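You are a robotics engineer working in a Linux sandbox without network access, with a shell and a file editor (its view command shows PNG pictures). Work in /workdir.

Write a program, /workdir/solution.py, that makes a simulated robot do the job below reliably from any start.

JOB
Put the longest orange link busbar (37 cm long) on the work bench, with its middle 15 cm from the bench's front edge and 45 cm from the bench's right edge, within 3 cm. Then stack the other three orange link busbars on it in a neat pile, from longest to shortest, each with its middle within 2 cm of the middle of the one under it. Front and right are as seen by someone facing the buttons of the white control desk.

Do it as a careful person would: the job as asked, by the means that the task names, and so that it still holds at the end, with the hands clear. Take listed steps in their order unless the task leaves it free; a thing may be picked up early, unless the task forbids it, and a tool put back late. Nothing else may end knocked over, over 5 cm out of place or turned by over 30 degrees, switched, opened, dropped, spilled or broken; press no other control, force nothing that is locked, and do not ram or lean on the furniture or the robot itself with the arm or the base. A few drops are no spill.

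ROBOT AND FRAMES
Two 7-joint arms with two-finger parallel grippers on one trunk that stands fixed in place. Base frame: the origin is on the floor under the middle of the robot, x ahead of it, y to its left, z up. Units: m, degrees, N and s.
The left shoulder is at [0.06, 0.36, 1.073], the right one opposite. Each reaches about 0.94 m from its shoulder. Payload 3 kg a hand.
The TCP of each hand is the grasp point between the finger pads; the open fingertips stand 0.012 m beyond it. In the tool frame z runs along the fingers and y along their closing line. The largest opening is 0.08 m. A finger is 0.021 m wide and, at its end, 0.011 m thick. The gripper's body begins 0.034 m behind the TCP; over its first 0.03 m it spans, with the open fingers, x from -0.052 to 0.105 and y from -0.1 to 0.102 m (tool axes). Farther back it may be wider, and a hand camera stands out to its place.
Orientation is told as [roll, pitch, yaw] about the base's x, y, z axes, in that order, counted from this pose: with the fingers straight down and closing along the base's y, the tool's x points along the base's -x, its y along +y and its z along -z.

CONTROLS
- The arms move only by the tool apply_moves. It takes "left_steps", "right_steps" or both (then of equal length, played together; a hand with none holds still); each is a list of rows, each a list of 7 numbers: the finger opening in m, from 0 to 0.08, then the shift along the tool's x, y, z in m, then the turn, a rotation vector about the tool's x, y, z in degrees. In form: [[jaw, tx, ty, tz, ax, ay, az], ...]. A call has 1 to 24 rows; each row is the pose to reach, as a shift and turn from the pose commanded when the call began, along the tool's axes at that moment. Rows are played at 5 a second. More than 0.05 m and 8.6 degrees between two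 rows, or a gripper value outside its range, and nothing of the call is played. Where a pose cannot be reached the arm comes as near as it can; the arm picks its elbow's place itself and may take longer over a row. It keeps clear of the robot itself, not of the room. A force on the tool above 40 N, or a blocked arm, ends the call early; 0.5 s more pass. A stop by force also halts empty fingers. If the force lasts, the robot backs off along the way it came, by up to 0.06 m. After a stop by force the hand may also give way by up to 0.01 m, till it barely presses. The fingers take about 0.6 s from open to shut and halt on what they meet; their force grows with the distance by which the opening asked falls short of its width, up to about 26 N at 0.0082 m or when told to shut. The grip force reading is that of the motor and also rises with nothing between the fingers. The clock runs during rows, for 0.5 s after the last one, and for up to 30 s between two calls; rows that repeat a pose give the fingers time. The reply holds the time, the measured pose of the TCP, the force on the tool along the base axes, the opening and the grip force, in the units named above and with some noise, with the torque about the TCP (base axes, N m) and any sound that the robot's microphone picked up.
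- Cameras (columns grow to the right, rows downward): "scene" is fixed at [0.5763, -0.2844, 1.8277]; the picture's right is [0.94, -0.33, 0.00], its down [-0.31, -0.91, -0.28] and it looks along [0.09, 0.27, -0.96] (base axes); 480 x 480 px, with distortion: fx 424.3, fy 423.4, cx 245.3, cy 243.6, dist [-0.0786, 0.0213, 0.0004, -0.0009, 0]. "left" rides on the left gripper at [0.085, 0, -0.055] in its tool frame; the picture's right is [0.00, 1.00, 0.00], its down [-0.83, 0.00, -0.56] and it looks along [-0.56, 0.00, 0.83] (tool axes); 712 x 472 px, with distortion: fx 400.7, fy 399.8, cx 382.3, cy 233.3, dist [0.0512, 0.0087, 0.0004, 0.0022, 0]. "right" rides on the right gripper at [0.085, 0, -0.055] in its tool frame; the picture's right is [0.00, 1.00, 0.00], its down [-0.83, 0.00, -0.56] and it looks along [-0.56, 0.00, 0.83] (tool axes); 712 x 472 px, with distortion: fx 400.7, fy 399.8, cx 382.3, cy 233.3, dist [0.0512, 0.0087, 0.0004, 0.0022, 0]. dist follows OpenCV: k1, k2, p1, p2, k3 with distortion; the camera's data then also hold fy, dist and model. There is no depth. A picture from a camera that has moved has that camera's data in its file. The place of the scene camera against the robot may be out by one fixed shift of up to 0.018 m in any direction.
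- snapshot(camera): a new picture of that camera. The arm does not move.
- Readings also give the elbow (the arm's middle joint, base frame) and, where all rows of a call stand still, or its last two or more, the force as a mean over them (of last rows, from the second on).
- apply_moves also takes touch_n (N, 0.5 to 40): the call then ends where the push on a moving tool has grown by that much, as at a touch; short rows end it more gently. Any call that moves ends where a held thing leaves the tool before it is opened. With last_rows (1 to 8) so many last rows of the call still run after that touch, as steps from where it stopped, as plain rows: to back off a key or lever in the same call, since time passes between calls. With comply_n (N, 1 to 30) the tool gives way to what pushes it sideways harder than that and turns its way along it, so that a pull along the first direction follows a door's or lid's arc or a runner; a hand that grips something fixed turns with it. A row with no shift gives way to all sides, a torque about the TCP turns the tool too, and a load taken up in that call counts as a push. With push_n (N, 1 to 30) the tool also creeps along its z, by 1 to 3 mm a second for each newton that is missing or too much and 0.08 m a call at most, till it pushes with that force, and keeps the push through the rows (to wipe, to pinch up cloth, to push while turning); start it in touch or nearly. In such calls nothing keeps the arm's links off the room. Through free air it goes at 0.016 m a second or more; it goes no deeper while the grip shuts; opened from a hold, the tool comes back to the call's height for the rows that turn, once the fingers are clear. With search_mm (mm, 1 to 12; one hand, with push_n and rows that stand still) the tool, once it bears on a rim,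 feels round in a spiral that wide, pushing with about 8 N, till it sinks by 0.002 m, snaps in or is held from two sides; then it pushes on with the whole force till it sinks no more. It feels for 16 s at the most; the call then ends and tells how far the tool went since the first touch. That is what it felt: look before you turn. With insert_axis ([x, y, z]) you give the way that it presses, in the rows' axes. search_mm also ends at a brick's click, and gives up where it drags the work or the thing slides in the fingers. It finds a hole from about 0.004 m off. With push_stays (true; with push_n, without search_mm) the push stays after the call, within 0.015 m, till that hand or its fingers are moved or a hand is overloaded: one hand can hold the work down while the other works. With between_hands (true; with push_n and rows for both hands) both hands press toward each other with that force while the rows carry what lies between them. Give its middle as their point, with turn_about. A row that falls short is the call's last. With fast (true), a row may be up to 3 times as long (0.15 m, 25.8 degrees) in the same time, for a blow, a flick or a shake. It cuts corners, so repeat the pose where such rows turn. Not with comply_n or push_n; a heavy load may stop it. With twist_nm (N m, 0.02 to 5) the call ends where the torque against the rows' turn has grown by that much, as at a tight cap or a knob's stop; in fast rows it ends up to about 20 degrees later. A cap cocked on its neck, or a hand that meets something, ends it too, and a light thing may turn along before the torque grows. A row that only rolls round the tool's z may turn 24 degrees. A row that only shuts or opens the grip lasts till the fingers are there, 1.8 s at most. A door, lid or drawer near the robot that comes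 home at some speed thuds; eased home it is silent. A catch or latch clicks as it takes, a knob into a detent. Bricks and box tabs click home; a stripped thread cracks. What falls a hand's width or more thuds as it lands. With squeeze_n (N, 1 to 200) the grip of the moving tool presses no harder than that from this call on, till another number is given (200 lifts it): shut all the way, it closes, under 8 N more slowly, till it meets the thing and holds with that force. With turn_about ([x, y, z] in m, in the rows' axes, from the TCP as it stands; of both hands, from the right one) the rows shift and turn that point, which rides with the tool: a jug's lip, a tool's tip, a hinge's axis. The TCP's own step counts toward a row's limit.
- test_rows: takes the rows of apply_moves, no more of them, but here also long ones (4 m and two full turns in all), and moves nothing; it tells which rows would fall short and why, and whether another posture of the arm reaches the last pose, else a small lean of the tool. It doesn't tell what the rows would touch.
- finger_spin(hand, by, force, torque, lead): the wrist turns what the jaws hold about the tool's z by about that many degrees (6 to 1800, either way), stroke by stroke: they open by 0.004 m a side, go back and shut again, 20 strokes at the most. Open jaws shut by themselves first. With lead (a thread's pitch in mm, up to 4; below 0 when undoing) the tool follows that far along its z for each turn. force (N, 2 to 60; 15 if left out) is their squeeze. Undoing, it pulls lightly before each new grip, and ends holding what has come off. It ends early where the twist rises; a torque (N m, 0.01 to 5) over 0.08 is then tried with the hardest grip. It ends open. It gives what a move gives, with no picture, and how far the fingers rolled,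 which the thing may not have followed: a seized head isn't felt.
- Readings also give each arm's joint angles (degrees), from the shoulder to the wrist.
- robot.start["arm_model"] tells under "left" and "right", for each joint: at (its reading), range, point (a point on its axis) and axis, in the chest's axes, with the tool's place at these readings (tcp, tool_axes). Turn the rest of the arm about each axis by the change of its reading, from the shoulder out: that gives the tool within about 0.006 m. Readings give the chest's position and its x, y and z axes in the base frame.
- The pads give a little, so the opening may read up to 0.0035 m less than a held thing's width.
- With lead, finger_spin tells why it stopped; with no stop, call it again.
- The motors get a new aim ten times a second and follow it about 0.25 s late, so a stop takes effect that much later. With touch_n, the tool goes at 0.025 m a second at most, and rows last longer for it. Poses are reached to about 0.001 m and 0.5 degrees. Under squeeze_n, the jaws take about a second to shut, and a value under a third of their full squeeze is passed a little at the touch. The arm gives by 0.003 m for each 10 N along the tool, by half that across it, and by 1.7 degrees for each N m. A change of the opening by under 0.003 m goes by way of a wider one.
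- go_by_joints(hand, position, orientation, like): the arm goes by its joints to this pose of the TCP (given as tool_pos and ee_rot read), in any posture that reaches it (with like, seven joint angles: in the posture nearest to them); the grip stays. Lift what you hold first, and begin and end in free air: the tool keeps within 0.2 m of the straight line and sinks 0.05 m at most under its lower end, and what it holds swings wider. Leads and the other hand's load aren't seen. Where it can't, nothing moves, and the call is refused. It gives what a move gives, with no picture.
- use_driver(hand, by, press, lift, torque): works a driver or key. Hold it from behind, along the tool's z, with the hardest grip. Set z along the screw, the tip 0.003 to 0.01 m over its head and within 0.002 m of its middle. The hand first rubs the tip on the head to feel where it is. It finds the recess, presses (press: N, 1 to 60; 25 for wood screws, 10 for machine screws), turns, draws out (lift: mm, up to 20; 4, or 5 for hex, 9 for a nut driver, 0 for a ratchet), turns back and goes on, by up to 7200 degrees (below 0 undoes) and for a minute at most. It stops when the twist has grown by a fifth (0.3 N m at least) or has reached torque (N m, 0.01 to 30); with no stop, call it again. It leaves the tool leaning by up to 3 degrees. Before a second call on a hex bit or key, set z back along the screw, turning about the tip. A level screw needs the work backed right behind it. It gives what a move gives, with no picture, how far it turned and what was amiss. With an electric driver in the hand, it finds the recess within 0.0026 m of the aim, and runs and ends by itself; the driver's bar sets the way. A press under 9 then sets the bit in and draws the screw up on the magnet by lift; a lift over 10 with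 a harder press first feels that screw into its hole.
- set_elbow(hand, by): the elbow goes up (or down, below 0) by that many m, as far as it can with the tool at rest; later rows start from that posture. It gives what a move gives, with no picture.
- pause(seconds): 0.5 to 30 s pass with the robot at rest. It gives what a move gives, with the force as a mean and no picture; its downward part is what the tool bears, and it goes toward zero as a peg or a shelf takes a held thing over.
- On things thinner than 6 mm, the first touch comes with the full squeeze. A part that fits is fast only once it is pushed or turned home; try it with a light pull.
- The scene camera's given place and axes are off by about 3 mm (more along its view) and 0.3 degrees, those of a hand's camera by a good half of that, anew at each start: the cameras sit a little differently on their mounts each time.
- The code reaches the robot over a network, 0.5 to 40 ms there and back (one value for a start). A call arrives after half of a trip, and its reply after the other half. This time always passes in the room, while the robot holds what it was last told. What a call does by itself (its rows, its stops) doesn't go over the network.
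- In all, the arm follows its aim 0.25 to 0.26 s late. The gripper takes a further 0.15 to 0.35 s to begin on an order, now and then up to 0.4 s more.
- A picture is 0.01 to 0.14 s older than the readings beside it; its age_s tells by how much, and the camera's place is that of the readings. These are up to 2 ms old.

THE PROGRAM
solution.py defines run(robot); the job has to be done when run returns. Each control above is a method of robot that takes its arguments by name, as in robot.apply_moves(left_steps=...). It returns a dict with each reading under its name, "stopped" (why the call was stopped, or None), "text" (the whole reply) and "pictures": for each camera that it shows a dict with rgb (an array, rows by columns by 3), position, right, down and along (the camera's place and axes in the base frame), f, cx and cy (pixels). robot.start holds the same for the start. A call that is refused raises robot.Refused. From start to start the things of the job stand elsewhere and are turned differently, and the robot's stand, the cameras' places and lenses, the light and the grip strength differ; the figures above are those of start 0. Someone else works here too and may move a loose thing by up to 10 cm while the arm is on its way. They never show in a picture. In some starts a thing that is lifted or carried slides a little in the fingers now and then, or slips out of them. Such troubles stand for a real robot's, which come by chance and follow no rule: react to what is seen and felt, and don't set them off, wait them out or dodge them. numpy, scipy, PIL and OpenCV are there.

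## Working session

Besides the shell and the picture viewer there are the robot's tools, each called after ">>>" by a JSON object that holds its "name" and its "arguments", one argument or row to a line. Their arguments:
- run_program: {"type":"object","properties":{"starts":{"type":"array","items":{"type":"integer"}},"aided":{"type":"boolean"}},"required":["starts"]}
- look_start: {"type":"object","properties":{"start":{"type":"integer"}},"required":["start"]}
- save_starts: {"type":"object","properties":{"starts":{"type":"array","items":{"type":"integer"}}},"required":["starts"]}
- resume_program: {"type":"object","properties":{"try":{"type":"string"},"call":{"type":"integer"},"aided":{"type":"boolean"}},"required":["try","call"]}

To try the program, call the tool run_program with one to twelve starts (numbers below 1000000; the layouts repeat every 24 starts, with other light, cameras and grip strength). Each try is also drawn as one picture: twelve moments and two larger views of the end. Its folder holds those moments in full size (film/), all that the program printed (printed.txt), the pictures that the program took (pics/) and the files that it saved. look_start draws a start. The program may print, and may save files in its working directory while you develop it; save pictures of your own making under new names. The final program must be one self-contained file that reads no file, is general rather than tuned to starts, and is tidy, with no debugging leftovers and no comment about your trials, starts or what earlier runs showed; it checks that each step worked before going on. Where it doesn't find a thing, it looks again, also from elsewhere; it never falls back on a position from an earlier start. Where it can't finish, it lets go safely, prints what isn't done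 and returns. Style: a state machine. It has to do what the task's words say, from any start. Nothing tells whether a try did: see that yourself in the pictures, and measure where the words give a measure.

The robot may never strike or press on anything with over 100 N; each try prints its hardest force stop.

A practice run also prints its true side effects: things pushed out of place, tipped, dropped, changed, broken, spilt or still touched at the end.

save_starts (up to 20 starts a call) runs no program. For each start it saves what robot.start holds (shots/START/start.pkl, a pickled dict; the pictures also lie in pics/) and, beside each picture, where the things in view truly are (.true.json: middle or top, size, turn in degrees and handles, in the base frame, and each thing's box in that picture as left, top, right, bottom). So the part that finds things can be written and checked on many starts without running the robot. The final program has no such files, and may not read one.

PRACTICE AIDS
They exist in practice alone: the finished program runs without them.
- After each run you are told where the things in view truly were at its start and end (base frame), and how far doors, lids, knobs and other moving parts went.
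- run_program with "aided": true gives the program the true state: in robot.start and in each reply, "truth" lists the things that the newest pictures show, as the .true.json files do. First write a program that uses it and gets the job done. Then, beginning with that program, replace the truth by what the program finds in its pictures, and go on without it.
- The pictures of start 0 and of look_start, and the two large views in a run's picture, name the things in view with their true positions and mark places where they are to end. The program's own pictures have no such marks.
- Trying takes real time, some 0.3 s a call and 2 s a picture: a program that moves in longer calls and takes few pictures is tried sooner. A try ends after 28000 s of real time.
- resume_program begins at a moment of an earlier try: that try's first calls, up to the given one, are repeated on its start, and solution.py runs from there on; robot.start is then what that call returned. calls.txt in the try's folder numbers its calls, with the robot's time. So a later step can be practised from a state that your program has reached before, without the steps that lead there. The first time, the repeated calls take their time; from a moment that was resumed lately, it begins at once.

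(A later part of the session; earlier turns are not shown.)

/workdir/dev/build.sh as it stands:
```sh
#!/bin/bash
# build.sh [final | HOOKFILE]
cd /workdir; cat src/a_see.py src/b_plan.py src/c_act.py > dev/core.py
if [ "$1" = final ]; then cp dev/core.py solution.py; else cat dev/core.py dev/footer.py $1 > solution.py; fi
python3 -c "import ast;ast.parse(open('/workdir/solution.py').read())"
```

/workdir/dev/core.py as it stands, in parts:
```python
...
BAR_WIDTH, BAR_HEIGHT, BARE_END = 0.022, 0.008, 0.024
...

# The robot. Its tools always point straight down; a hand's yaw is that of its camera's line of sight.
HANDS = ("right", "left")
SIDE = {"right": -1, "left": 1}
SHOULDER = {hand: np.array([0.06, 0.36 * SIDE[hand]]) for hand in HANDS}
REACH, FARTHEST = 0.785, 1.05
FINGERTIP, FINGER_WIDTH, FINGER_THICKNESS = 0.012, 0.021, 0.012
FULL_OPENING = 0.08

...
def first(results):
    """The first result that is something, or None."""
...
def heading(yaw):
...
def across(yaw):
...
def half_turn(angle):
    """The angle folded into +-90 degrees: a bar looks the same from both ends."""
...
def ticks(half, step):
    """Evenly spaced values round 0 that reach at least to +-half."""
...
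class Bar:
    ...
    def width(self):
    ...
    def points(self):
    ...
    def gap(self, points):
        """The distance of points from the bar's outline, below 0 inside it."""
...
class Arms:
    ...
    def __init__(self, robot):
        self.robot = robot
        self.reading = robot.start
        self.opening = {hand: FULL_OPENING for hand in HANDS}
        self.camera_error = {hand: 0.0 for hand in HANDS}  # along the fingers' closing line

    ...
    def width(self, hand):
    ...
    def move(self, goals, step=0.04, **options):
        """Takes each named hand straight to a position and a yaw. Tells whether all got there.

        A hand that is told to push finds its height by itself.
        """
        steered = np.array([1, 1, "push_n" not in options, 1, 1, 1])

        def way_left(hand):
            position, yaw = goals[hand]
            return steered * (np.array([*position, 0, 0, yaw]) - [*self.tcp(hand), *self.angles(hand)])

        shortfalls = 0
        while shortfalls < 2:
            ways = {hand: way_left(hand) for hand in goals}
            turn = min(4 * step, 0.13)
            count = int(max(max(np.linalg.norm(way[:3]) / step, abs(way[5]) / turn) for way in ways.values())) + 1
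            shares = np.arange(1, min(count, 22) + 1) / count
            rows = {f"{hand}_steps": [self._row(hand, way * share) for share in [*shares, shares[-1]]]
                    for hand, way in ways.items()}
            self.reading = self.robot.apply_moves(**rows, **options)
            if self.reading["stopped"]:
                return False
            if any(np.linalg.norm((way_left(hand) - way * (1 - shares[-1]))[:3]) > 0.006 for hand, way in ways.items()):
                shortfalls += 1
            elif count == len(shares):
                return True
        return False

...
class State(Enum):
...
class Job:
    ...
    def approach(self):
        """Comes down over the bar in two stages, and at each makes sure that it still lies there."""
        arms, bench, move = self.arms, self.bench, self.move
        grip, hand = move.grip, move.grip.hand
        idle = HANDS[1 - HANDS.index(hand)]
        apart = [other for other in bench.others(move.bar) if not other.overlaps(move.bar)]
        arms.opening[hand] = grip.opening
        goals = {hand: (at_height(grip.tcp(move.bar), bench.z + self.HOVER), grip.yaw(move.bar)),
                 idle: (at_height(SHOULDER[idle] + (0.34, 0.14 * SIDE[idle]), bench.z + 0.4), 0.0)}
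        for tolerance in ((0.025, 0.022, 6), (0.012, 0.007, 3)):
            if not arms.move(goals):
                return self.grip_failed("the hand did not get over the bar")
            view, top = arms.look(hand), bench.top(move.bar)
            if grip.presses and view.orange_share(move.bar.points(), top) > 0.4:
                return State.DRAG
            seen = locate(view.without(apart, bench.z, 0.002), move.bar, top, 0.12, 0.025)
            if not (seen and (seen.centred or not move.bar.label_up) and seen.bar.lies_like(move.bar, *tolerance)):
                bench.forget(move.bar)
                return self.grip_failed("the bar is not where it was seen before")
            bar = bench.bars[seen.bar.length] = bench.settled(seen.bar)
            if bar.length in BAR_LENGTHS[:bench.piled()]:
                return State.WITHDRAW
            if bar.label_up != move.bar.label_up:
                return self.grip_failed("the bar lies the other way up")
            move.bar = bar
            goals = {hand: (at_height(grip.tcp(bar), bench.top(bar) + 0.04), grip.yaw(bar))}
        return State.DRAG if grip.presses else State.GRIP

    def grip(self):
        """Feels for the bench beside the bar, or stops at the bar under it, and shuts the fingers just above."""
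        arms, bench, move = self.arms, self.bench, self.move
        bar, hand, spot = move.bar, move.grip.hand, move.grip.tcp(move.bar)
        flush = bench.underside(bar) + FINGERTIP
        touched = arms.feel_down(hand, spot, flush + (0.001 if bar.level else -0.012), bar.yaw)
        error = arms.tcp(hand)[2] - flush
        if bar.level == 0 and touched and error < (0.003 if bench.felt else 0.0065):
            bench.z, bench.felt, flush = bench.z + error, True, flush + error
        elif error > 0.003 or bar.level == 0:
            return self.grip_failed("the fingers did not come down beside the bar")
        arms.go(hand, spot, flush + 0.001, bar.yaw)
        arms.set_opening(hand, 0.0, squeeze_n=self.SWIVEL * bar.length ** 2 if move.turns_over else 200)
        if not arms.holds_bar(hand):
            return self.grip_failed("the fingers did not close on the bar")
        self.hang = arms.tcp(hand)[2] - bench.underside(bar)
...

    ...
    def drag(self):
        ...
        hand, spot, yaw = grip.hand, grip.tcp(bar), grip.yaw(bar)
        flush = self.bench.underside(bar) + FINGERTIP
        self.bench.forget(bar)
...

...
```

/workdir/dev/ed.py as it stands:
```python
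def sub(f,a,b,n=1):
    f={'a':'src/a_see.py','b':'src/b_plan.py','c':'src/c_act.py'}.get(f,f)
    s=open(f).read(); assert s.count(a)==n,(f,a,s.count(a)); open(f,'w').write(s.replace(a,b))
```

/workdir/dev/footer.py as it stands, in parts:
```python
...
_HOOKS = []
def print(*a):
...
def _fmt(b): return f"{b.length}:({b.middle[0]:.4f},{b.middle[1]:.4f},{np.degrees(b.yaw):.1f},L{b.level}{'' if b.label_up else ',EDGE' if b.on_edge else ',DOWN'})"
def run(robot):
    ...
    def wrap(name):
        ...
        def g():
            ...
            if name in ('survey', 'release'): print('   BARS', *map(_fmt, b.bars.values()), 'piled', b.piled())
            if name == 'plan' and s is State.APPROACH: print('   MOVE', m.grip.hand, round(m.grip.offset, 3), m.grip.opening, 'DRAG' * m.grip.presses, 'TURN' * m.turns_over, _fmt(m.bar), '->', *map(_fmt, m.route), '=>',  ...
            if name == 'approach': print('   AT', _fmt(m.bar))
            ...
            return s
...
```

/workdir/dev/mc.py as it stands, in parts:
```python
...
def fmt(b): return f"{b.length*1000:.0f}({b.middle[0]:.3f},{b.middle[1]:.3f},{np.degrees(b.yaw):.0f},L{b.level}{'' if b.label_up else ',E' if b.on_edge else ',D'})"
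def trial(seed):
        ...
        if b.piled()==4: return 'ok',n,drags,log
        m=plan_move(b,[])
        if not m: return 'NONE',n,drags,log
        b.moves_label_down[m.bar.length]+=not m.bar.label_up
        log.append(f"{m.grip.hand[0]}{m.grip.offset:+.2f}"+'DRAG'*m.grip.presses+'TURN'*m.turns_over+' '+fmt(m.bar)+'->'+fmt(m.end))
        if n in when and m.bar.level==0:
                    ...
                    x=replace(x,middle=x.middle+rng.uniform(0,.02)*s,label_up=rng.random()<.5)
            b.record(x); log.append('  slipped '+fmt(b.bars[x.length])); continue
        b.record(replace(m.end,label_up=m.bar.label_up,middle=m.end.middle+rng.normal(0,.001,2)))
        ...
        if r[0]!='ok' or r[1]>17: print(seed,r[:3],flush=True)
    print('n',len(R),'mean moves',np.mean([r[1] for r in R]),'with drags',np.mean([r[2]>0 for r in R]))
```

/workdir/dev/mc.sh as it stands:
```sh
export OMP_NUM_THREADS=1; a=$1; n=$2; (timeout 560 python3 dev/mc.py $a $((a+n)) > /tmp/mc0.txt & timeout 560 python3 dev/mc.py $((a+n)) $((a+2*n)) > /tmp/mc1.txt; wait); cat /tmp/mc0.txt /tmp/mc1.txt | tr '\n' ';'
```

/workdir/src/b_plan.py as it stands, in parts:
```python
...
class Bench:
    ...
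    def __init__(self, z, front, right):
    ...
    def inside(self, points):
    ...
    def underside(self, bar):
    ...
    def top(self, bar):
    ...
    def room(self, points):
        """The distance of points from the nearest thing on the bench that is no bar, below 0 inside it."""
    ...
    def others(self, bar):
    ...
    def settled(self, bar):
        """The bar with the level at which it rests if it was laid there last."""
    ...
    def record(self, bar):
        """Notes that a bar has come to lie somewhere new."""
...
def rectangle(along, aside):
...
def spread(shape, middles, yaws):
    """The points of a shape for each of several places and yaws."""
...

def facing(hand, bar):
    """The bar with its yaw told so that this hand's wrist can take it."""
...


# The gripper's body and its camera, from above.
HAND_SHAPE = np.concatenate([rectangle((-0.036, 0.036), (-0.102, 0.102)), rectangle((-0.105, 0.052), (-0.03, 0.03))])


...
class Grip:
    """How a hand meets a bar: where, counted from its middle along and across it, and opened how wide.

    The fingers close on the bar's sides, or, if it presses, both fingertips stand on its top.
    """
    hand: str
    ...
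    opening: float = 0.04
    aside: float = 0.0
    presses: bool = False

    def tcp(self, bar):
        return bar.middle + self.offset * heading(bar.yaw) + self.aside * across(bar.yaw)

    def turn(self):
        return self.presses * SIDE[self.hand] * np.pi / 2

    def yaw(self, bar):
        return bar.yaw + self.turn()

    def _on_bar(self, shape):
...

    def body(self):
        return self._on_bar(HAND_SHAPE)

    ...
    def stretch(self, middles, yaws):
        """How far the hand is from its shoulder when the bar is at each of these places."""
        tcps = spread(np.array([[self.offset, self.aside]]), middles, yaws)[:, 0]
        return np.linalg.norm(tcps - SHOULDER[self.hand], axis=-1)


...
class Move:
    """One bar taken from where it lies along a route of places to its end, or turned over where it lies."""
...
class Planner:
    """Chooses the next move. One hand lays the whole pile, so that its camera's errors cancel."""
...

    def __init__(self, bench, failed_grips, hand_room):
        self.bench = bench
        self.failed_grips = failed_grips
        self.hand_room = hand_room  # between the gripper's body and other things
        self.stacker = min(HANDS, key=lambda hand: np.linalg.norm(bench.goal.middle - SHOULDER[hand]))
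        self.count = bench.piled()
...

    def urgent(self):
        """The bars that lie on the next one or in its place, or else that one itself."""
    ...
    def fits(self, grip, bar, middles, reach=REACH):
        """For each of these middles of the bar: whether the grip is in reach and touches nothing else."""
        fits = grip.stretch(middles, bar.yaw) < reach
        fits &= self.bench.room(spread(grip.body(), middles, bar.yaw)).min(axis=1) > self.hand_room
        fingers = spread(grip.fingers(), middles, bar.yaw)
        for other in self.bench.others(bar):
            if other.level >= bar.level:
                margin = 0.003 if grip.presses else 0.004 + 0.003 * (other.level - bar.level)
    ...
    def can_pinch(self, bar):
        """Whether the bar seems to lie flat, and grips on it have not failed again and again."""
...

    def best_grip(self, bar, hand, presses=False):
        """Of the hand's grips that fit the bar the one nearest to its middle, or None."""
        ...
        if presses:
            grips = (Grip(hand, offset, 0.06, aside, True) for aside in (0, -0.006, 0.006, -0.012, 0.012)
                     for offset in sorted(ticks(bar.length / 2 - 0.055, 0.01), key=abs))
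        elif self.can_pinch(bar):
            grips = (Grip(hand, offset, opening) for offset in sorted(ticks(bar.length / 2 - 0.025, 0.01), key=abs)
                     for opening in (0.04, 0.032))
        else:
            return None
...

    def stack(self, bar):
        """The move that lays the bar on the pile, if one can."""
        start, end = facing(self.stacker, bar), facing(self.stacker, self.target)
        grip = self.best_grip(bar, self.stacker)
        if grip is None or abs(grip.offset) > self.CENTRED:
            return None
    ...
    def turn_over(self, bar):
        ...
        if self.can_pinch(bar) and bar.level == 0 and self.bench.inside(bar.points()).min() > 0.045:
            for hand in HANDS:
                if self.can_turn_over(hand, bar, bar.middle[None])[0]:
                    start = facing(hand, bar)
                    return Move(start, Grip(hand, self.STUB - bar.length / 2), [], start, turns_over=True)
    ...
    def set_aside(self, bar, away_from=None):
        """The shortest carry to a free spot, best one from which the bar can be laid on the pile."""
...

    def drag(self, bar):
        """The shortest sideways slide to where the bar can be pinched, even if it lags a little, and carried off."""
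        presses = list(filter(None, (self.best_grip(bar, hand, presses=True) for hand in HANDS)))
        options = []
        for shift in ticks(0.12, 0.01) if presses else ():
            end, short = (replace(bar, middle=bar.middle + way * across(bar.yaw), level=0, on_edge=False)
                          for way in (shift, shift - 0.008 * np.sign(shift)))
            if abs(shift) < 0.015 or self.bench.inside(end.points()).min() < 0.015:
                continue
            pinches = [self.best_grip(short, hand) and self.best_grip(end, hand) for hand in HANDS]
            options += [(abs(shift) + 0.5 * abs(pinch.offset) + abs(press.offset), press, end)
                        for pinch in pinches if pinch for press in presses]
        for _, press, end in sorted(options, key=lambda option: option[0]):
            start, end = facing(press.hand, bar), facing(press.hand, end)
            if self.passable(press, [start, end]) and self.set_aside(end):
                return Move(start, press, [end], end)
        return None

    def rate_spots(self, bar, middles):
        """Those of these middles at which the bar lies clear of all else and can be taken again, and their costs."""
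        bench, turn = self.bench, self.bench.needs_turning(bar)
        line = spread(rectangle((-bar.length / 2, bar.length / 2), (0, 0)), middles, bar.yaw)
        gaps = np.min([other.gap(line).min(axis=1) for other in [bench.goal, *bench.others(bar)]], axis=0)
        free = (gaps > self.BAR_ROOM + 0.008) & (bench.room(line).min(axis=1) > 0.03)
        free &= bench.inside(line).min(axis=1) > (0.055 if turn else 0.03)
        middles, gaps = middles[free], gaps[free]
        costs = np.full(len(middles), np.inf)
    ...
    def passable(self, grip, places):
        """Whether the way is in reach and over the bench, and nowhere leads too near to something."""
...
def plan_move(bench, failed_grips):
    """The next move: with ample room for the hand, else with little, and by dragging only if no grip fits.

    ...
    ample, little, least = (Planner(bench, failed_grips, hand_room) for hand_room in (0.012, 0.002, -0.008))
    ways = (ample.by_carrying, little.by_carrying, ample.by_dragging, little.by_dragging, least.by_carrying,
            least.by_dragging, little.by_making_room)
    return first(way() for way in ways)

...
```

View /workdir/dev/m.png

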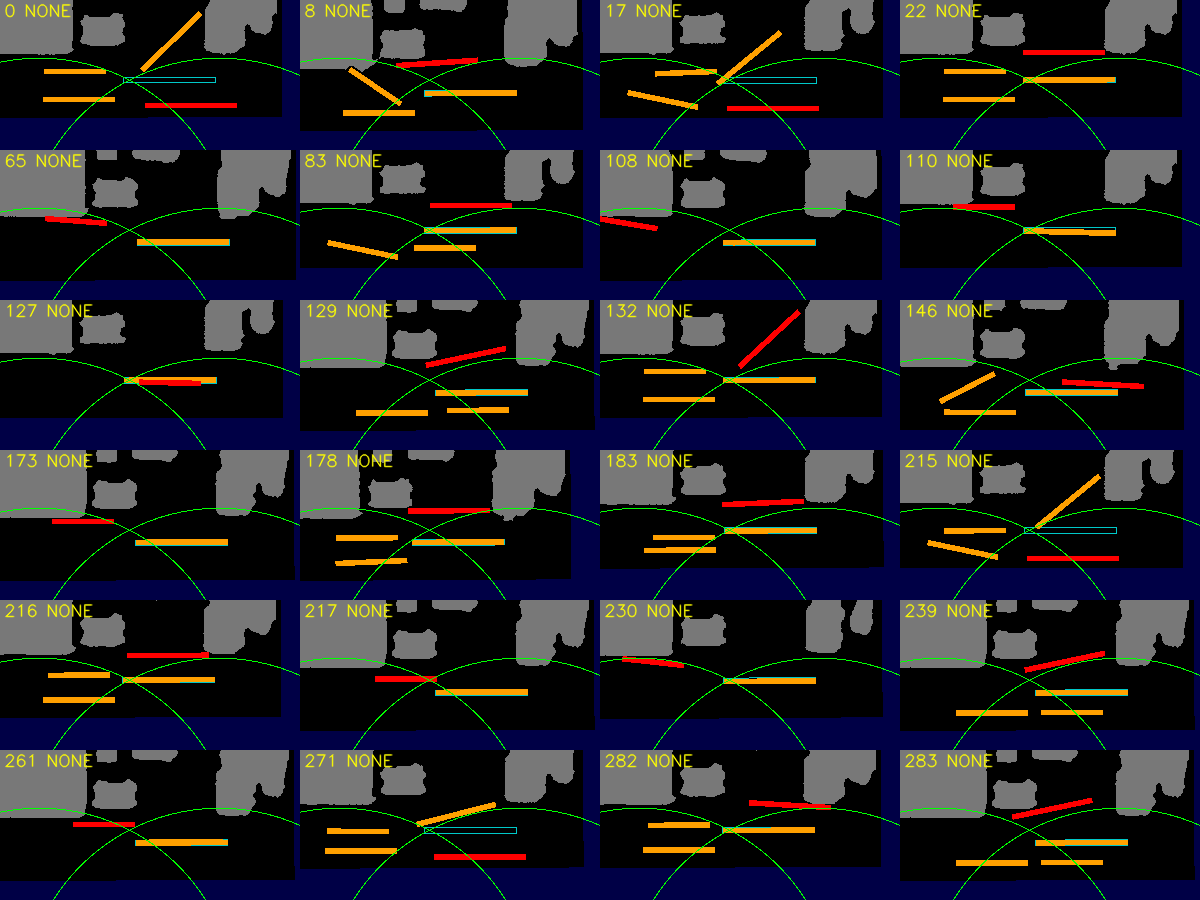

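```bash
cd /workdir; python3 - <<'E'
import sys; sys.path.insert(0,'dev')
from ed import sub
sub('a','''# The robot. Its tools always point straight down; a hand's yaw is that of its camera's line of sight.
''','''# The robot. A hand's yaw is that of its camera's line of sight. It points straight down or, to reach
# farther, leans so that its wrist goes back along that line and its camera rises.
''')
sub('a','''REACH, FARTHEST = 0.785, 1.05
''','''REACH, FARTHEST = 0.785, 1.05
LEAN, WRIST, WRIST_TURN = np.radians(28), 0.19, np.radians(225)
''')
sub('b','''# The gripper's body and its camera, from above.
HAND_SHAPE = np.concatenate([rectangle((-0.036, 0.036), (-0.102, 0.102)), rectangle((-0.105, 0.052), (-0.03, 0.03))])
''','''# The low parts of the gripper's body and its camera, from above.
UPRIGHT_HAND = np.concatenate([rectangle((-0.036, 0.036), (-0.102, 0.102)), rectangle((-0.105, 0.052), (-0.03, 0.03))])
LEANING_HAND = rectangle((-0.016, 0.095), (-0.102, 0.102))
''')
sub('b','''    presses: bool = False

''','''    presses: bool = False
    lean: float = 0.0

    @property
    def depth(self):
        """How far the fingertips reach below the TCP."""
        return FINGERTIP * np.cos(self.lean) + FINGER_WIDTH / 2 * np.sin(self.lean)

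''')
sub('b','''        return self.presses * SIDE[self.hand] * np.pi / 2
''','''        return self.presses * SIDE[self.hand] * (-np.pi / 2 if self.lean else np.pi / 2)
''')
sub('b','self._on_bar(HAND_SHAPE)','self._on_bar(LEANING_HAND if self.lean else UPRIGHT_HAND)')
sub('b','''        """How far the hand is from its shoulder when the bar is at each of these places."""
        tcps = spread(np.array([[self.offset, self.aside]]), middles, yaws)[:, 0]
        return np.linalg.norm(tcps - SHOULDER[self.hand], axis=-1)
''','''        """How far the wrist is from its shoulder when the bar is at each of these places."""
        wrists = spread(self._on_bar(np.array([[WRIST * np.sin(self.lean), 0]])), middles, yaws)[:, 0]
        return np.linalg.norm(wrists - SHOULDER[self.hand], axis=-1)
''')
sub('b','''    def __init__(self, bench, failed_grips, hand_room):
''','''    def __init__(self, bench, failed_grips, hand_room, leans=(0.0,)):
''')
sub('b','''        self.stacker = min''','''        self.leans = leans
        self.stacker = min''')
sub('b','''        fits = grip.stretch(middles, bar.yaw) < reach
        fits &= self.bench.room(spread(grip.body(), middles, bar.yaw)).min(axis=1) > self.hand_room
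        fingers = spread(grip.fingers(), middles, bar.yaw)
        for other in self.bench.others(bar):
''','''        body, fingers = spread(grip.body(), middles, bar.yaw), spread(grip.fingers(), middles, bar.yaw)
        fits = (grip.stretch(middles, bar.yaw) < reach) & (abs(grip.yaw(bar)) < WRIST_TURN)
        fits &= self.bench.room(body).min(axis=1) > self.hand_room
        for other in self.bench.others(bar):
            if grip.lean and other.top > 2 * BAR_HEIGHT:
                fits &= other.gap(body).min(axis=1) > 0.005
''')
sub('b','''            grips = (Grip(hand, offset, 0.06, aside, True) for aside in (0, -0.006, 0.006, -0.012, 0.012)
                     for offset in sorted(ticks(bar.length / 2 - 0.055, 0.01), key=abs))
        elif self.can_pinch(bar):
            grips = (Grip(hand, offset, opening) for offset in sorted(ticks(bar.length / 2 - 0.025, 0.01), key=abs)
                     for opening in (0.04, 0.032))
''','''            grips = (Grip(hand, offset, 0.06, aside, True, lean) for lean in self.leans
                     for aside in ([0.003 * SIDE[hand]] if lean else [0, -0.006, 0.006, -0.012, 0.012])
                     for offset in sorted(ticks(bar.length / 2 - 0.055, 0.01), key=abs))
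        elif self.can_pinch(bar):
            grips = (Grip(hand, offset, opening, lean=lean) for lean in self.leans
                     for offset in sorted(ticks(bar.length / 2 - 0.025, 0.01), key=abs) for opening in (0.04, 0.032))
''')
sub('b','if grip is None or abs(grip.offset) > self.CENTRED:','if grip is None or grip.lean or abs(grip.offset) > self.CENTRED:')
sub('b','''    ways = (ample.by_carrying, little.by_carrying, ample.by_dragging, little.by_dragging, least.by_carrying,
            least.by_dragging, little.by_making_room)
''','''    leaning = Planner(bench, failed_grips, 0.0, (0.0, LEAN))
    ways = (ample.by_carrying, little.by_carrying, ample.by_dragging, little.by_dragging, leaning.by_carrying,
            leaning.by_dragging, least.by_carrying, least.by_dragging, little.by_making_room)
''')
sub('b','''with ample room for the hand, else with little, and by dragging only if no grip fits.''','''with ample room for the hand if possible, rather carried than dragged, and rather upright.''')
sub('c','''        self.camera_error = {''','''        self.lean = {hand: 0.0 for hand in HANDS}
        self.camera_error = {''')
sub('c','[*position, 0, 0, yaw]','[*position, 0, self.lean[hand], yaw]')
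sub('c','''            turn = min(4 * step, 0.13)
            count = int(max(max(np.linalg.norm(way[:3]) / step, abs(way[5]) / turn) for way in ways.values())) + 1
''','''            sizes = np.linalg.norm(np.reshape(list(ways.values()), (-1, 2, 3)), axis=2)
            count = int((sizes / [step, min(4 * step, 0.13)]).max()) + 1
''')
sub('c','''        self.opening = {hand: FULL_OPENING for hand in HANDS}
        self.move({"right"''','''        for hand in HANDS:
            self.opening[hand], self.lean[hand] = FULL_OPENING, 0.0
        self.move({"right"''')
sub('c','arms.opening[hand] = grip.opening\n','arms.opening[hand], arms.lean[hand] = grip.opening, grip.lean\n')
sub('c','''        flush = bench.underside(bar) + FINGERTIP
''','''        flush = bench.underside(bar) + move.grip.depth
''')
sub('c','self.bench.underside(bar) + FINGERTIP','self.bench.underside(bar) + grip.depth')
sub('dev/footer.py',"'DRAG' * m.grip.presses,","'DRAG' * m.grip.presses + 'LEAN' * bool(m.grip.lean),")
sub('dev/mc.py',"+'DRAG'*m.grip.presses","+'LEAN'*bool(m.grip.lean)+'DRAG'*m.grip.presses")
E
dev/build.sh; bash dev/mc.sh 0 150
```

```text
0 ('NONE', 3, 0);65 ('NONE', 4, 0);83 ('ok', 25, 7);127 ('NONE', 10, 0);132 ('NONE', 2, 0);146 ('NONE', 3, 0);n 150 mean moves 9.373333333333333 with drags 0.2866666666666667;173 ('NONE', 5, 0);178 ('ok', 20, 2);215 ('NONE', 3, 0);217 ('NONE', 6, 0);261 ('NONE', 4, 0);n 150 mean moves 9.38 with drags 0.36666666666666664;
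```

```bash
cd /workdir; python3 dev/mc.py 83 | cut -c1-120; python3 dev/mc.py 127 | tail -3; cat > /tmp/dbg.py <<'E'
import sys;sys.path[:0]=['dev']
import mc,core; from core import *
last={}
def spy(b,f):
    last['b']=b; return core.plan_move(b,f)
mc.plan_move=spy
for s in map(int,sys.argv[1:]):
    mc.trial(s); b=last['b']; P=Planner(b,[],0.,(0.,LEAN)); bar=P.urgent()[0]; print(s,mc.fmt(bar),[mc.fmt(x) for x in b.others(bar)])
    for h in HANDS:
        for pr in (0,1):
            g=P.best_grip(bar,h,pr); print('  ',h,pr,g and (round(g.offset,2),g.aside,round(g.lean,2)), g and pr and [int(P.passable(g,[facing(h,bar),facing(h,replace(bar,middle=bar.middle+w*across(bar.yaw)))])) for w in ticks(.08,.02)])
    print('   pinch after',[int(any(P.best_grip(replace(bar,middle=bar.middle+w*across(bar.yaw)),h) for h in HANDS)) for w in ticks(.08,.02)],[int(bool(P.set_aside(replace(bar,middle=bar.middle+w*across(bar.yaw))))) for w in ticks(.08,.02)])
E
python3 /tmp/dbg.py 0 65 127 132 146 173 215 217 261
```

```text
('ok', 25, 7)
layout 19 goal 368(0.756,-0.164,90,L0) 368(0.644,-0.175,90,L0) 328(0.842,-0.140,129,L0) 288(0.678,0.267,78,L0) 248(0.788
r+0.08 328(0.842,-0.140,129,L0)->328(0.816,-0.244,90,L0)
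r+0.00 368(0.644,-0.175,90,L0)->368(0.756,-0.164,90,L0)
  slipped 368(0.645,-0.176,88,L0)
r+0.00 368(0.645,-0.176,88,L0)->368(0.756,-0.164,90,L0)
r+0.00 328(0.817,-0.245,90,L0)->328(0.757,-0.163,90,L1)
  disturbed 328(0.856,-0.168,90,L0)
r+0.00LEANDRAG 328(0.856,-0.168,90,L0)->328(0.816,-0.168,90,L0)
r+0.00 328(0.817,-0.168,90,L0)->328(0.757,-0.163,90,L1)
  slipped 328(0.789,-0.162,91,L0,D)
r+0.00DRAG 328(0.789,-0.162,91,L0,D)->328(0.809,-0.161,91,L0,D)
r+0.00 328(0.809,-0.162,91,L0,D)->328(0.686,-0.164,90,L0,D)
  slipped 328(0.718,-0.164,91,L0)
r+0.00DRAG 328(0.718,-0.164,91,L0)->328(0.698,-0.164,91,L0)
r+0.00 328(0.698,-0.165,91,L0)->328(0.757,-0.163,90,L1)
l+0.00 288(0.678,0.267,-102,L0)->288(0.676,0.076,-90,L0)
r+0.00 288(0.676,0.077,90,L0)->288(0.755,-0.162,90,L2)
  slipped 288(0.722,-0.170,91,L0)
r+0.00DRAG 288(0.722,-0.170,91,L0)->288(0.702,-0.171,91,L0)
r+0.00 288(0.703,-0.172,91,L0)->288(0.755,-0.162,90,L2)
l+0.00 248(0.788,0.173,-88,L0)->248(0.686,0.056,-90,L0)
r+0.00 248(0.687,0.056,90,L0)->248(0.754,-0.163,90,L3)
  slipped 248(0.730,-0.157,89,L0)
r-0.04DRAG 248(0.730,-0.157,89,L0)->248(0.690,-0.157,89,L0)
r+0.00 248(0.689,-0.156,89,L0)->248(0.754,-0.163,90,L3)
  slipped 248(0.723,-0.164,88,L0)
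r+0.00DRAG 248(0.723,-0.164,88,L0)->248(0.693,-0.163,88,L0)
r+0.00 248(0.693,-0.163,88,L0)->248(0.754,-0.163,90,L3)
  slipped 248(0.720,-0.162,89,L0,D)
r+0.00DRAG 248(0.720,-0.162,89,L0,D)->248(0.690,-0.162,89,L0,D)
l+0.00 248(0.788,0.173,-88,L0)->248(0.686,0.056,-90,L0)
r+0.00 248(0.685,0.056,90,L0)->248(0.758,-0.161,90,L3)
  slipped 248(0.747,-0.161,89,L1)
0 328(0.911,-0.167,134,L0) ['368(0.655,-0.246,90,L0)', '288(0.680,0.201,90,L0)', '248(0.792,0.217,90,L0)']
   right 0 (np.float64(0.12), 0.0, np.float64(0.49)) 0
   right 1 (np.float64(0.03), -0.003, np.float64(0.49)) [0, 0, 0, 0, 1, 0, 0, 0, 0]
   left 0 None None
   left 1 None None
   pinch after [0, 0, 0, 0, 1, 1, 1, 1, 1] [0, 0, 0, 0, 0, 0, 0, 1, 1]
65 248(0.794,0.214,-94,L0) ['368(0.710,-0.216,90,L0)', '328(0.709,-0.217,90,L1)', '288(0.710,-0.218,90,L2)']
   right 0 None None
   right 1 None None
   left 0 None None
   left 1 None None
   pinch after [1, 1, 0, 0, 0, 0, 0, 0, 0] [1, 1, 0, 0, 0, 0, 0, 0, 0]
127 248(0.747,-0.161,89,L1) ['368(0.757,-0.163,90,L0)', '328(0.758,-0.162,90,L1)', '288(0.758,-0.161,90,L2)']
   right 0 None None
   right 1 None None
   left 0 None None
   left 1 None None
   pinch after [1, 1, 0, 0, 0, 0, 1, 1, 1] [1, 1, 0, 0, 0, 0, 1, 1, 1]
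132 328(0.921,-0.159,133,L0) ['288(0.680,0.201,90,L0)', '248(0.792,0.217,90,L0)', '368(0.757,-0.159,90,L0)']
   right 0 None None
   right 1 (np.float64(0.05), -0.003, np.float64(0.49)) [0, 0, 0, 0, 1, 0, 0, 0, 0]
   left 0 None None
   left 1 None None
   pinch after [0, 0, 0, 0, 0, 1, 1, 1, 1] [0, 0, 0, 0, 0, 1, 1, 1, 1]
146 328(0.741,-0.294,87,L0) ['288(0.628,0.199,90,L0)', '248(0.728,0.249,117,L0)', '368(0.709,-0.168,90,L0)']
   right 0 None None
   right 1 (np.float64(0.0), 0, 0.0) [0, 0, 0, 0, 1, 0, 0, 0, 0]
   left 0 None None
   left 1 None None
   pinch after [0, 1, 1, 1, 0, 1, 1, 1, 1] [0, 1, 1, 1, 0, 1, 1, 1, 1]
173 248(0.793,0.184,-90,L0) ['368(0.708,-0.209,90,L0)', '328(0.709,-0.210,90,L1)', '288(0.710,-0.210,90,L2)']
   right 0 None None
   right 1 None None
   left 0 None None
   left 1 None None
   pinch after [1, 1, 0, 0, 0, 0, 0, 0, 0] [1, 1, 0, 0, 0, 0, 0, 0, 0]
215 328(0.871,-0.154,129,L0) ['368(0.644,-0.175,90,L0)', '288(0.678,0.267,78,L0)', '248(0.755,0.218,-90,L0)']
   right 0 (np.float64(0.07), 0.0, np.float64(0.49)) 0
   right 1 (np.float64(0.11), 0.012, 0.0) [0, 0, 0, 0, 1, 0, 0, 0, 0]
   left 0 None None
   left 1 None None
   pinch after [0, 0, 0, 0, 1, 1, 1, 1, 1] [0, 0, 0, 0, 0, 1, 1, 1, 1]
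217 248(0.761,0.095,-90,L0) ['368(0.709,-0.209,90,L0)', '328(0.710,-0.209,90,L1)', '288(0.709,-0.211,90,L2)']
   right 0 None None
   right 1 (np.float64(0.0), -0.003, np.float64(0.49)) [0, 0, 0, 1, 1, 1, 0, 0, 0]
   left 0 None None
   left 1 (np.float64(0.0), 0, 0.0) [0, 0, 0, 1, 1, 0, 0, 0, 0]
   pinch after [1, 1, 1, 0, 0, 0, 0, 0, 0] [1, 1, 1, 0, 0, 0, 0, 0, 0]
261 248(0.781,0.102,-90,L0) ['368(0.707,-0.209,90,L0)', '328(0.710,-0.210,90,L1)', '288(0.710,-0.209,90,L2)']
   right 0 None None
   right 1 (np.float64(0.0), -0.003, np.float64(0.49)) [0, 0, 1, 1, 1, 0, 0, 0, 0]
   left 0 None None
   left 1 (np.float64(0.03), 0, 0.0) [0, 0, 1, 1, 1, 0, 0, 0, 0]
   pinch after [1, 1, 0, 0, 0, 0, 0, 0, 0] [1, 1, 0, 0, 0, 0, 0, 0, 0]
```

```bash
cd /workdir; for r in 016_start21 016_start6; do grep -B6 -A1 "passed its limit" runs/$r/log.txt | grep -v snap | cut -c1-215 | head -32; done; grep -h "MOVE.*DRAG" runs/016*/log.txt | head -8 | cut -c1-150
```

```text
[417.3] approach -> DRAG cpu 0.1
   AT 0.368:(0.6296,-0.2582,95.0,L0,DOWN)
       419.0 right 5 [0.6288, -0.2264, 0.9121] [-0.1, 0.0, 5.0] F [0.1, -0.1, -0.7] M [-0.04, 0.02, 0.0] w 0.0595 0.0 
       423.8 right 23 [0.6272, -0.2288, 0.8798] [0.0, 0.0, 5.0] F [-0.3, -0.8, 0.4] M [0.02, 0.0, -0.01] w 0.0594 0.2 stopped in row 22 (right hand): the force on the tool changed by as much as was asked; the comman
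       424.7 right 2 [0.6272, -0.2288, 0.8798] [0.0, 0.0, 5.0] F [-1.3, -0.8, 6.6] M [0.01, 0.07, 0.03] w 0.0594 0.0 
       427.0 right 9 [0.6338, -0.2036, 0.8797] [0.0, 0.0, 5.0] F [0.1, 0.4, 0.4] M [0.07, 0.0, 0.0] w 0.0595 0.6 stopped in row 9 (right hand): the force on the tool passed its limit at 40 N (the readings are from a
[427.0] drag -> WITHDRAW cpu 0.0
--
[661.4] approach -> DRAG cpu 0.2
   AT 0.368:(0.6380,-0.2949,95.3,L0,DOWN)
       663.1 right 5 [0.6405, -0.3238, 0.9104] [0.1, 0.0, 5.1] F [-1.2, -0.2, -0.1] M [0.0, -0.01, -0.02] w 0.0597 0.0 
       667.8 right 23 [0.6405, -0.3248, 0.8799] [0.0, 0.0, 5.6] F [-0.1, -0.4, 0.8] M [-0.01, -0.02, -0.03] w 0.0597 0.1 stopped in row 21 (right hand): the force on the tool changed by as much as was asked; the com
       668.7 right 2 [0.6407, -0.3248, 0.8799] [0.0, 0.0, 5.1] F [-2.9, -0.1, 7.9] M [-0.05, 0.08, 0.03] w 0.0593 0.1 
       670.8 right 8 [0.6396, -0.3011, 0.8801] [0.0, 0.0, 5.5] F [0.2, 0.1, 0.9] M [0.0, 0.04, -0.01] w 0.0597 0.1 stopped in row 8 (right hand): the force on the tool passed its limit at 40 N (the readings are from
[670.8] drag -> WITHDRAW cpu 0.0
--
[721.5] approach -> DRAG cpu 0.2
   AT 0.368:(0.6376,-0.2388,94.7,L0,DOWN)
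       723.2 right 5 [0.6337, -0.2086, 0.9131] [-0.1, -0.2, 4.8] F [-0.7, 0.2, -0.2] M [0.0, 0.0, -0.02] w 0.0594 0.0 
       727.9 right 23 [0.6353, -0.2098, 0.88] [0.0, 0.3, 4.7] F [-0.7, 0.3, -0.3] M [-0.02, -0.01, 0.01] w 0.0594 0.1 stopped in row 21 (right hand): the force on the tool changed by as much as was asked; the comman
       728.8 right 2 [0.6362, -0.2092, 0.8797] [0.0, -0.2, 4.7] F [-1.3, -1.6, 6.4] M [0.03, 0.1, 0.08] w 0.0595 0.1 
       729.8 right 9 [0.6357, -0.2129, 0.88] [-0.1, -0.1, 4.7] F [-0.6, -1.2, 0.8] M [0.03, 0.04, -0.01] w 0.0596 0.0 stopped in row 3 (right hand): the force on the tool passed its limit at 40 N (the readings are f
[729.8] drag -> WITHDRAW cpu 0.0
[330.6] approach -> DRAG cpu 0.1
   AT 0.368:(0.5888,-0.2659,92.4,L0,DOWN)
       332.3 right 5 [0.5877, -0.2649, 0.9124] [0.0, 0.1, 2.3] F [0.0, 0.3, 0.2] M [-0.03, 0.0, 0.0] w 0.0601 0.1 
       337.1 right 23 [0.5888, -0.2667, 0.8802] [0.0, 0.1, 2.2] F [-0.3, 0.2, 0.3] M [-0.02, 0.03, 0.02] w 0.0601 0.1 stopped in row 22 (right hand): the force on the tool changed by as much as was asked; the comman
       338.1 right 2 [0.5892, -0.2651, 0.8799] [0.0, 0.0, 2.3] F [-3.0, -0.7, 6.8] M [-0.02, 0.02, 0.01] w 0.0601 0.3 
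       339.1 right 8 [0.5901, -0.2609, 0.8799] [0.0, 0.1, 2.3] F [-0.6, 1.5, 1.9] M [-0.02, 0.0, -0.05] w 0.0598 0.1 stopped in row 3 (right hand): the force on the tool passed its limit at 40 N (the readings are fr
[339.1] drag -> WITHDRAW cpu 0.0
--
[512.3] approach -> DRAG cpu 0.1
   AT 0.368:(0.5898,-0.2493,88.0,L0,DOWN)
       514.0 right 5 [0.5895, -0.2092, 0.9119] [-0.4, -0.1, -1.9] F [0.0, -0.2, 0.7] M [-0.05, 0.01, 0.01] w 0.0598 0.0 
       518.7 right 23 [0.5918, -0.2089, 0.8799] [0.0, 0.3, -1.9] F [-0.7, 0.6, 0.0] M [-0.01, -0.01, 0.04] w 0.0598 0.0 stopped in row 21 (right hand): the force on the tool changed by as much as was asked; the comm
       519.7 right 2 [0.5919, -0.2088, 0.8799] [0.0, -0.4, -1.9] F [-1.7, -0.6, 7.0] M [-0.05, 0.07, 0.02] w 0.0598 0.1 
       521.9 right 9 [0.5911, -0.1849, 0.8801] [0.0, 0.2, -2.0] F [0.2, -0.3, 0.5] M [-0.01, 0.02, -0.01] w 0.0599 0.2 stopped in row 9 (right hand): the force on the tool passed its limit at 40 N (the readings are 
[521.9] drag -> WITHDRAW cpu 0.0
   MOVE right 0.0 0.06 DRAG  0.368:(0.6370,-0.2522,90.2,L0) -> 0.368:(0.6066,-0.2501,90.2,L0) => 0.368:(0.6066,-0.2501,90.2,L0)
   MOVE right 0.0 0.06 DRAG  0.368:(0.6367,-0.2506,90.7,L0) -> 0.368:(0.6066,-0.2501,90.7,L0) => 0.368:(0.6066,-0.2501,90.7,L0)
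   MOVE right 0.0 0.06 DRAG  0.368:(0.6088,-0.2493,92.0,L0) -> 0.368:(0.6366,-0.2499,92.0,L0) => 0.368:(0.6366,-0.2499,92.0,L0)
   MOVE right 0.0 0.06 DRAG  0.368:(0.6309,-0.2427,95.6,L0,DOWN) -> 0.368:(0.6367,-0.2699,95.6,L0,DOWN) => 0.368:(0.6367,-0.2699,95.6,L0,DOWN)
   MOVE right 0.0 0.06 DRAG  0.368:(0.6362,-0.2697,95.2,L0,DOWN) -> 0.368:(0.6369,-0.3099,95.2,L0,DOWN) => 0.368:(0.6369,-0.3099,95.2,L0,DOWN)
   MOVE right 0.0 0.06 DRAG  0.368:(0.6361,-0.2950,95.2,L0,DOWN) -> 0.368:(0.6367,-0.2699,95.2,L0,DOWN) => 0.368:(0.6367,-0.2699,95.2,L0,DOWN)
   MOVE right 0.0 0.06 DRAG  0.368:(0.6358,-0.2750,95.2,L0,DOWN) -> 0.368:(0.6366,-0.2499,95.2,L0,DOWN) => 0.368:(0.6366,-0.2499,95.2,L0,DOWN)
   MOVE right -0.01 0.06 DRAG  0.368:(0.6358,-0.2530,95.2,L0,DOWN) -> 0.368:(0.6368,-0.2899,95.2,L0,DOWN) => 0.368:(0.6368,-0.2899,95.2,L0,DOWN)
```

```bash
cd /workdir; python3 - <<'E'
import sys; sys.path.insert(0,'dev')
from ed import sub
s=open('src/b_plan.py').read()
a=s.index('    def best_grip(self'); b=s.index('    def stack(self')
s=s[:a]+'''    def first_fit(self, grips, bar):
        """The first of these grips that fits the bar and has not failed there too often, or None."""
        return first(grip for grip in grips if self.fits(grip, bar, bar.middle[None])[0]
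                     and sum(np.linalg.norm(grip.tcp(bar) - spot) < 0.012 for spot in self.failed_grips) < 2)

    def best_pinch(self, bar, hand):
        grips = (Grip(hand, offset, opening) for offset in offsets_on(bar, 0.025) for opening in (0.04, 0.032))
        return self.first_fit(grips, facing(hand, bar)) if self.can_pinch(bar) else None

    def best_press(self, bar, hand, slant):
        """The press for a drag at this slant to the bar's width. The fingers, spread if they can be, go abreast."""
        bar = facing(hand, bar)
        yaw = half_turn(bar.yaw + np.pi / 2 + slant) - (SIDE[hand] * np.pi if self.lean else 0)
        asides = (0, -0.005, 0.005) if self.lean else (0, -0.006, 0.006, -0.012, 0.012)
        opening = 0.004 if slant else 0.06
        grips = (Grip(hand, offset, opening, True, aside, yaw - bar.yaw, self.lean)
                 for aside in asides for offset in offsets_on(bar, opening / 2 + 0.025))
        return self.first_fit(grips, bar)

'''+s[b:]
a=s.index('    def drag(self, bar):'); b=s.index('    def rate_spots(self')
s=s[:a]+'''    def drag(self, bar):
        """The shortest slide, best sideways, to where the bar can be pinched and carried off."""
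        laid = replace(bar, level=0, on_edge=False)
        ways = np.array([way for way in ticks(0.14, 0.01) if abs(way) > 0.015])
        options = []
        for slant in np.radians([0, -30, 30, -60, 60, 90]):
            middles = bar.middle + np.outer(ways, across(bar.yaw + slant))
            costs = abs(ways) + 0.08 * bool(slant) + 0.5 * self.least_offsets(laid, middles)
            for press in filter(None, (self.best_press(bar, hand, slant) for hand in HANDS)):
                end = facing(press.hand, laid)
                options += [(costs[i] + abs(press.offset), press, replace(end, middle=middles[i]))
                            for i in np.flatnonzero(self.fits(press, end, middles) & (costs < np.inf))]
        for _, press, end in sorted(options, key=lambda option: option[0]):
            start = facing(press.hand, bar)
            if self.bench.inside(end.points()).min() > 0.015 and self.passable(press, [start, end]):
                if self.set_aside(end):
                    return Move(start, press, [end], end)
        return None

    def least_offsets(self, bar, middles):
        """For each of these middles: how near to it the bar can be pinched with ease."""
        grips = [Grip(hand, offset, 0.044) for hand in HANDS for offset in offsets_on(bar, 0.03)]
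        fits = [self.fits(grip, facing(grip.hand, bar), middles, REACH - 0.01) for grip in grips]
        return np.where(fits, [[abs(grip.offset)] for grip in grips], np.inf).min(axis=0)

'''+s[b:]
open('src/b_plan.py','w').write(s)
sub('b','self.best_grip(','self.best_pinch(',2)
sub('b','grip is None or grip.lean or abs','grip is None or abs')
sub('b','hand_room, leans=(0.0,)):','hand_room, lean=0.0):')
sub('b','        self.leans = leans\n','        self.lean = lean  # of a hand that drags\n')
sub('b','''    aside: float = 0.0
    presses: bool = False
    lean''','''    presses: bool = False
    aside: float = 0.0
    turn: float = 0.0
    lean''')
sub('b','''    def turn(self):
        return self.presses * SIDE[self.hand] * (-np.pi / 2 if self.lean else np.pi / 2)

''','')
sub('b','self.turn()','self.turn',2)
sub('b','''    """How a hand meets a bar: where, counted from its middle along and across it, and opened how wide.

    The fingers close on the bar's sides, or, if it presses, both fingertips stand on its top.
''','''    """How a hand meets a bar: how far along it from its middle, and opened how wide.

    The fingers pinch the bar's sides, or else they press on its top. Then the hand may also
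    stand aside of the bar's middle line, be turned against the bar, and lean.
''')
sub('b','''def facing(hand, bar):''','''def offsets_on(bar, margin):
    """Places along the bar, from its middle outward up to about this margin from its ends."""
    return sorted(ticks(bar.length / 2 - margin, 0.01), key=abs)


def facing(hand, bar):''')
sub('b','''    leaning = Planner(bench, failed_grips, 0.0, (0.0, LEAN))
    ways = (ample.by_carrying, little.by_carrying, ample.by_dragging, little.by_dragging, leaning.by_carrying,
            leaning.by_dragging, least.by_carrying, least.by_dragging, little.by_making_room)
''','''    leaning = Planner(bench, failed_grips, 0.0, LEAN)
    ways = (ample.by_carrying, little.by_carrying, little.by_dragging, leaning.by_dragging,
            least.by_carrying, least.by_dragging, little.by_making_room)
''')
sub('c','''        flush = bench.underside(bar) + move.grip.depth
''','''        flush = bench.underside(bar) + FINGERTIP
''')
sub('dev/footer.py',"'LEAN' * bool(m.grip.lean),","'LEAN' * bool(m.grip.lean) + (str(round(np.degrees(m.grip.turn))) if m.grip.presses else ''),")
sub('dev/mc.py',"+'DRAG'*m.grip.presses","+f'DRAG{np.degrees(m.grip.turn):.0f}'*m.grip.presses")
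sub('dev/mc.py',"        m=plan_move(b,[])\n","        t=time.time(); m=plan_move(b,[]); TM.append(time.time()-t)\n")
sub('dev/mc.py',"def fmt","TM=[]\ndef fmt")
sub('dev/mc.py',"print('n',len(R),","print('max time',max(TM),'lean',np.mean([any('LEAN' in l for l in r[3]) for r in R]),'n',len(R),")
sub('dev/mc.py',"            b.record(x); log.append('  slipped '","            if b.settled(x).level and any(o.level>=b.settled(x).level and o.gap(x.points()).min()<.011 for o in b.others(x)): continue\n            b.record(x); log.append('  slipped '")
E
dev/build.sh; bash dev/mc.sh 0 150
```

```text
83 ('ok', 25, 7);132 ('NONE', 2, 0);max time 9.946023225784302 lean 0.05333333333333334 n 150 mean moves 9.54 with drags 0.31333333333333335;178 ('ok', 20, 2);max time 5.094499588012695 lean 0.04 n 150 mean moves 9.526666666666667 with drags 0.4;
```

```bash
cd /workdir; cat > dev/h_shove.py <<'E'

_S = {}
def _shove(job, name, s):
    job.MOST_SURVEYS = 45
    if name == 'plan' and s is State.APPROACH:
        b = job.bench; bar = b.bars[job.move.bar.length]
        rng = _S.setdefault('rng', np.random.default_rng(int(abs(job.arms.robot.start['left_tool_pos'][0]) * 1e4) + 1))
        if bar.level == 0 and bar.length in (0.328, 0.248) and _S.get(bar.length, 0) < 1:
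            for _ in range(60):
                d = rng.uniform(.05, .11) * heading(rng.uniform(-1.3, 1.3)); x = replace(bar, middle=bar.middle + d)
                if not (b.room(x.points()).min() > .015 and all(o.gap(x.points()).min() > .014 for o in b.others(x))): continue
                P = Planner(b, [], 0.0, LEAN); slant = half_turn(np.arctan2(d[1], d[0]) - bar.yaw - np.pi / 2)
                ok = [(abs(g.offset), g) for g in (P.best_press(bar, h, slant) for h in HANDS) if g and P.passable(g, [facing(g.hand, bar), facing(g.hand, x)])]
                if not ok: continue
                b2 = copy(b); b2.bars = dict(b.bars); b2.record(x); m = plan_move(b2, [])
                if m and m.grip.presses and (m.grip.lean or m.grip.opening < .01):
                    g = min(ok, key=lambda o: o[0])[1]; _S[bar.length] = 1
                    job.move = Move(facing(g.hand, bar), g, [facing(g.hand, x)], facing(g.hand, x))
                    print('INJECT shove', g.hand, round(g.offset, 2), round(np.degrees(g.turn)), _fmt(bar), _fmt(x)); break
_HOOKS.append(_shove)
E
dev/build.sh dev/h_shove.py; bash dev/mc.sh 300 200
```

```text
340 ('NONE', 2, 0);415 ('NONE', 4, 0);max time 7.098578929901123 lean 0.055 n 200 mean moves 9.125 with drags 0.315;511 ('ok', 20, 1);664 ('NONE', 5, 0);max time 7.681635141372681 lean 0.04 n 200 mean moves 9.11 with drags 0.32;
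```

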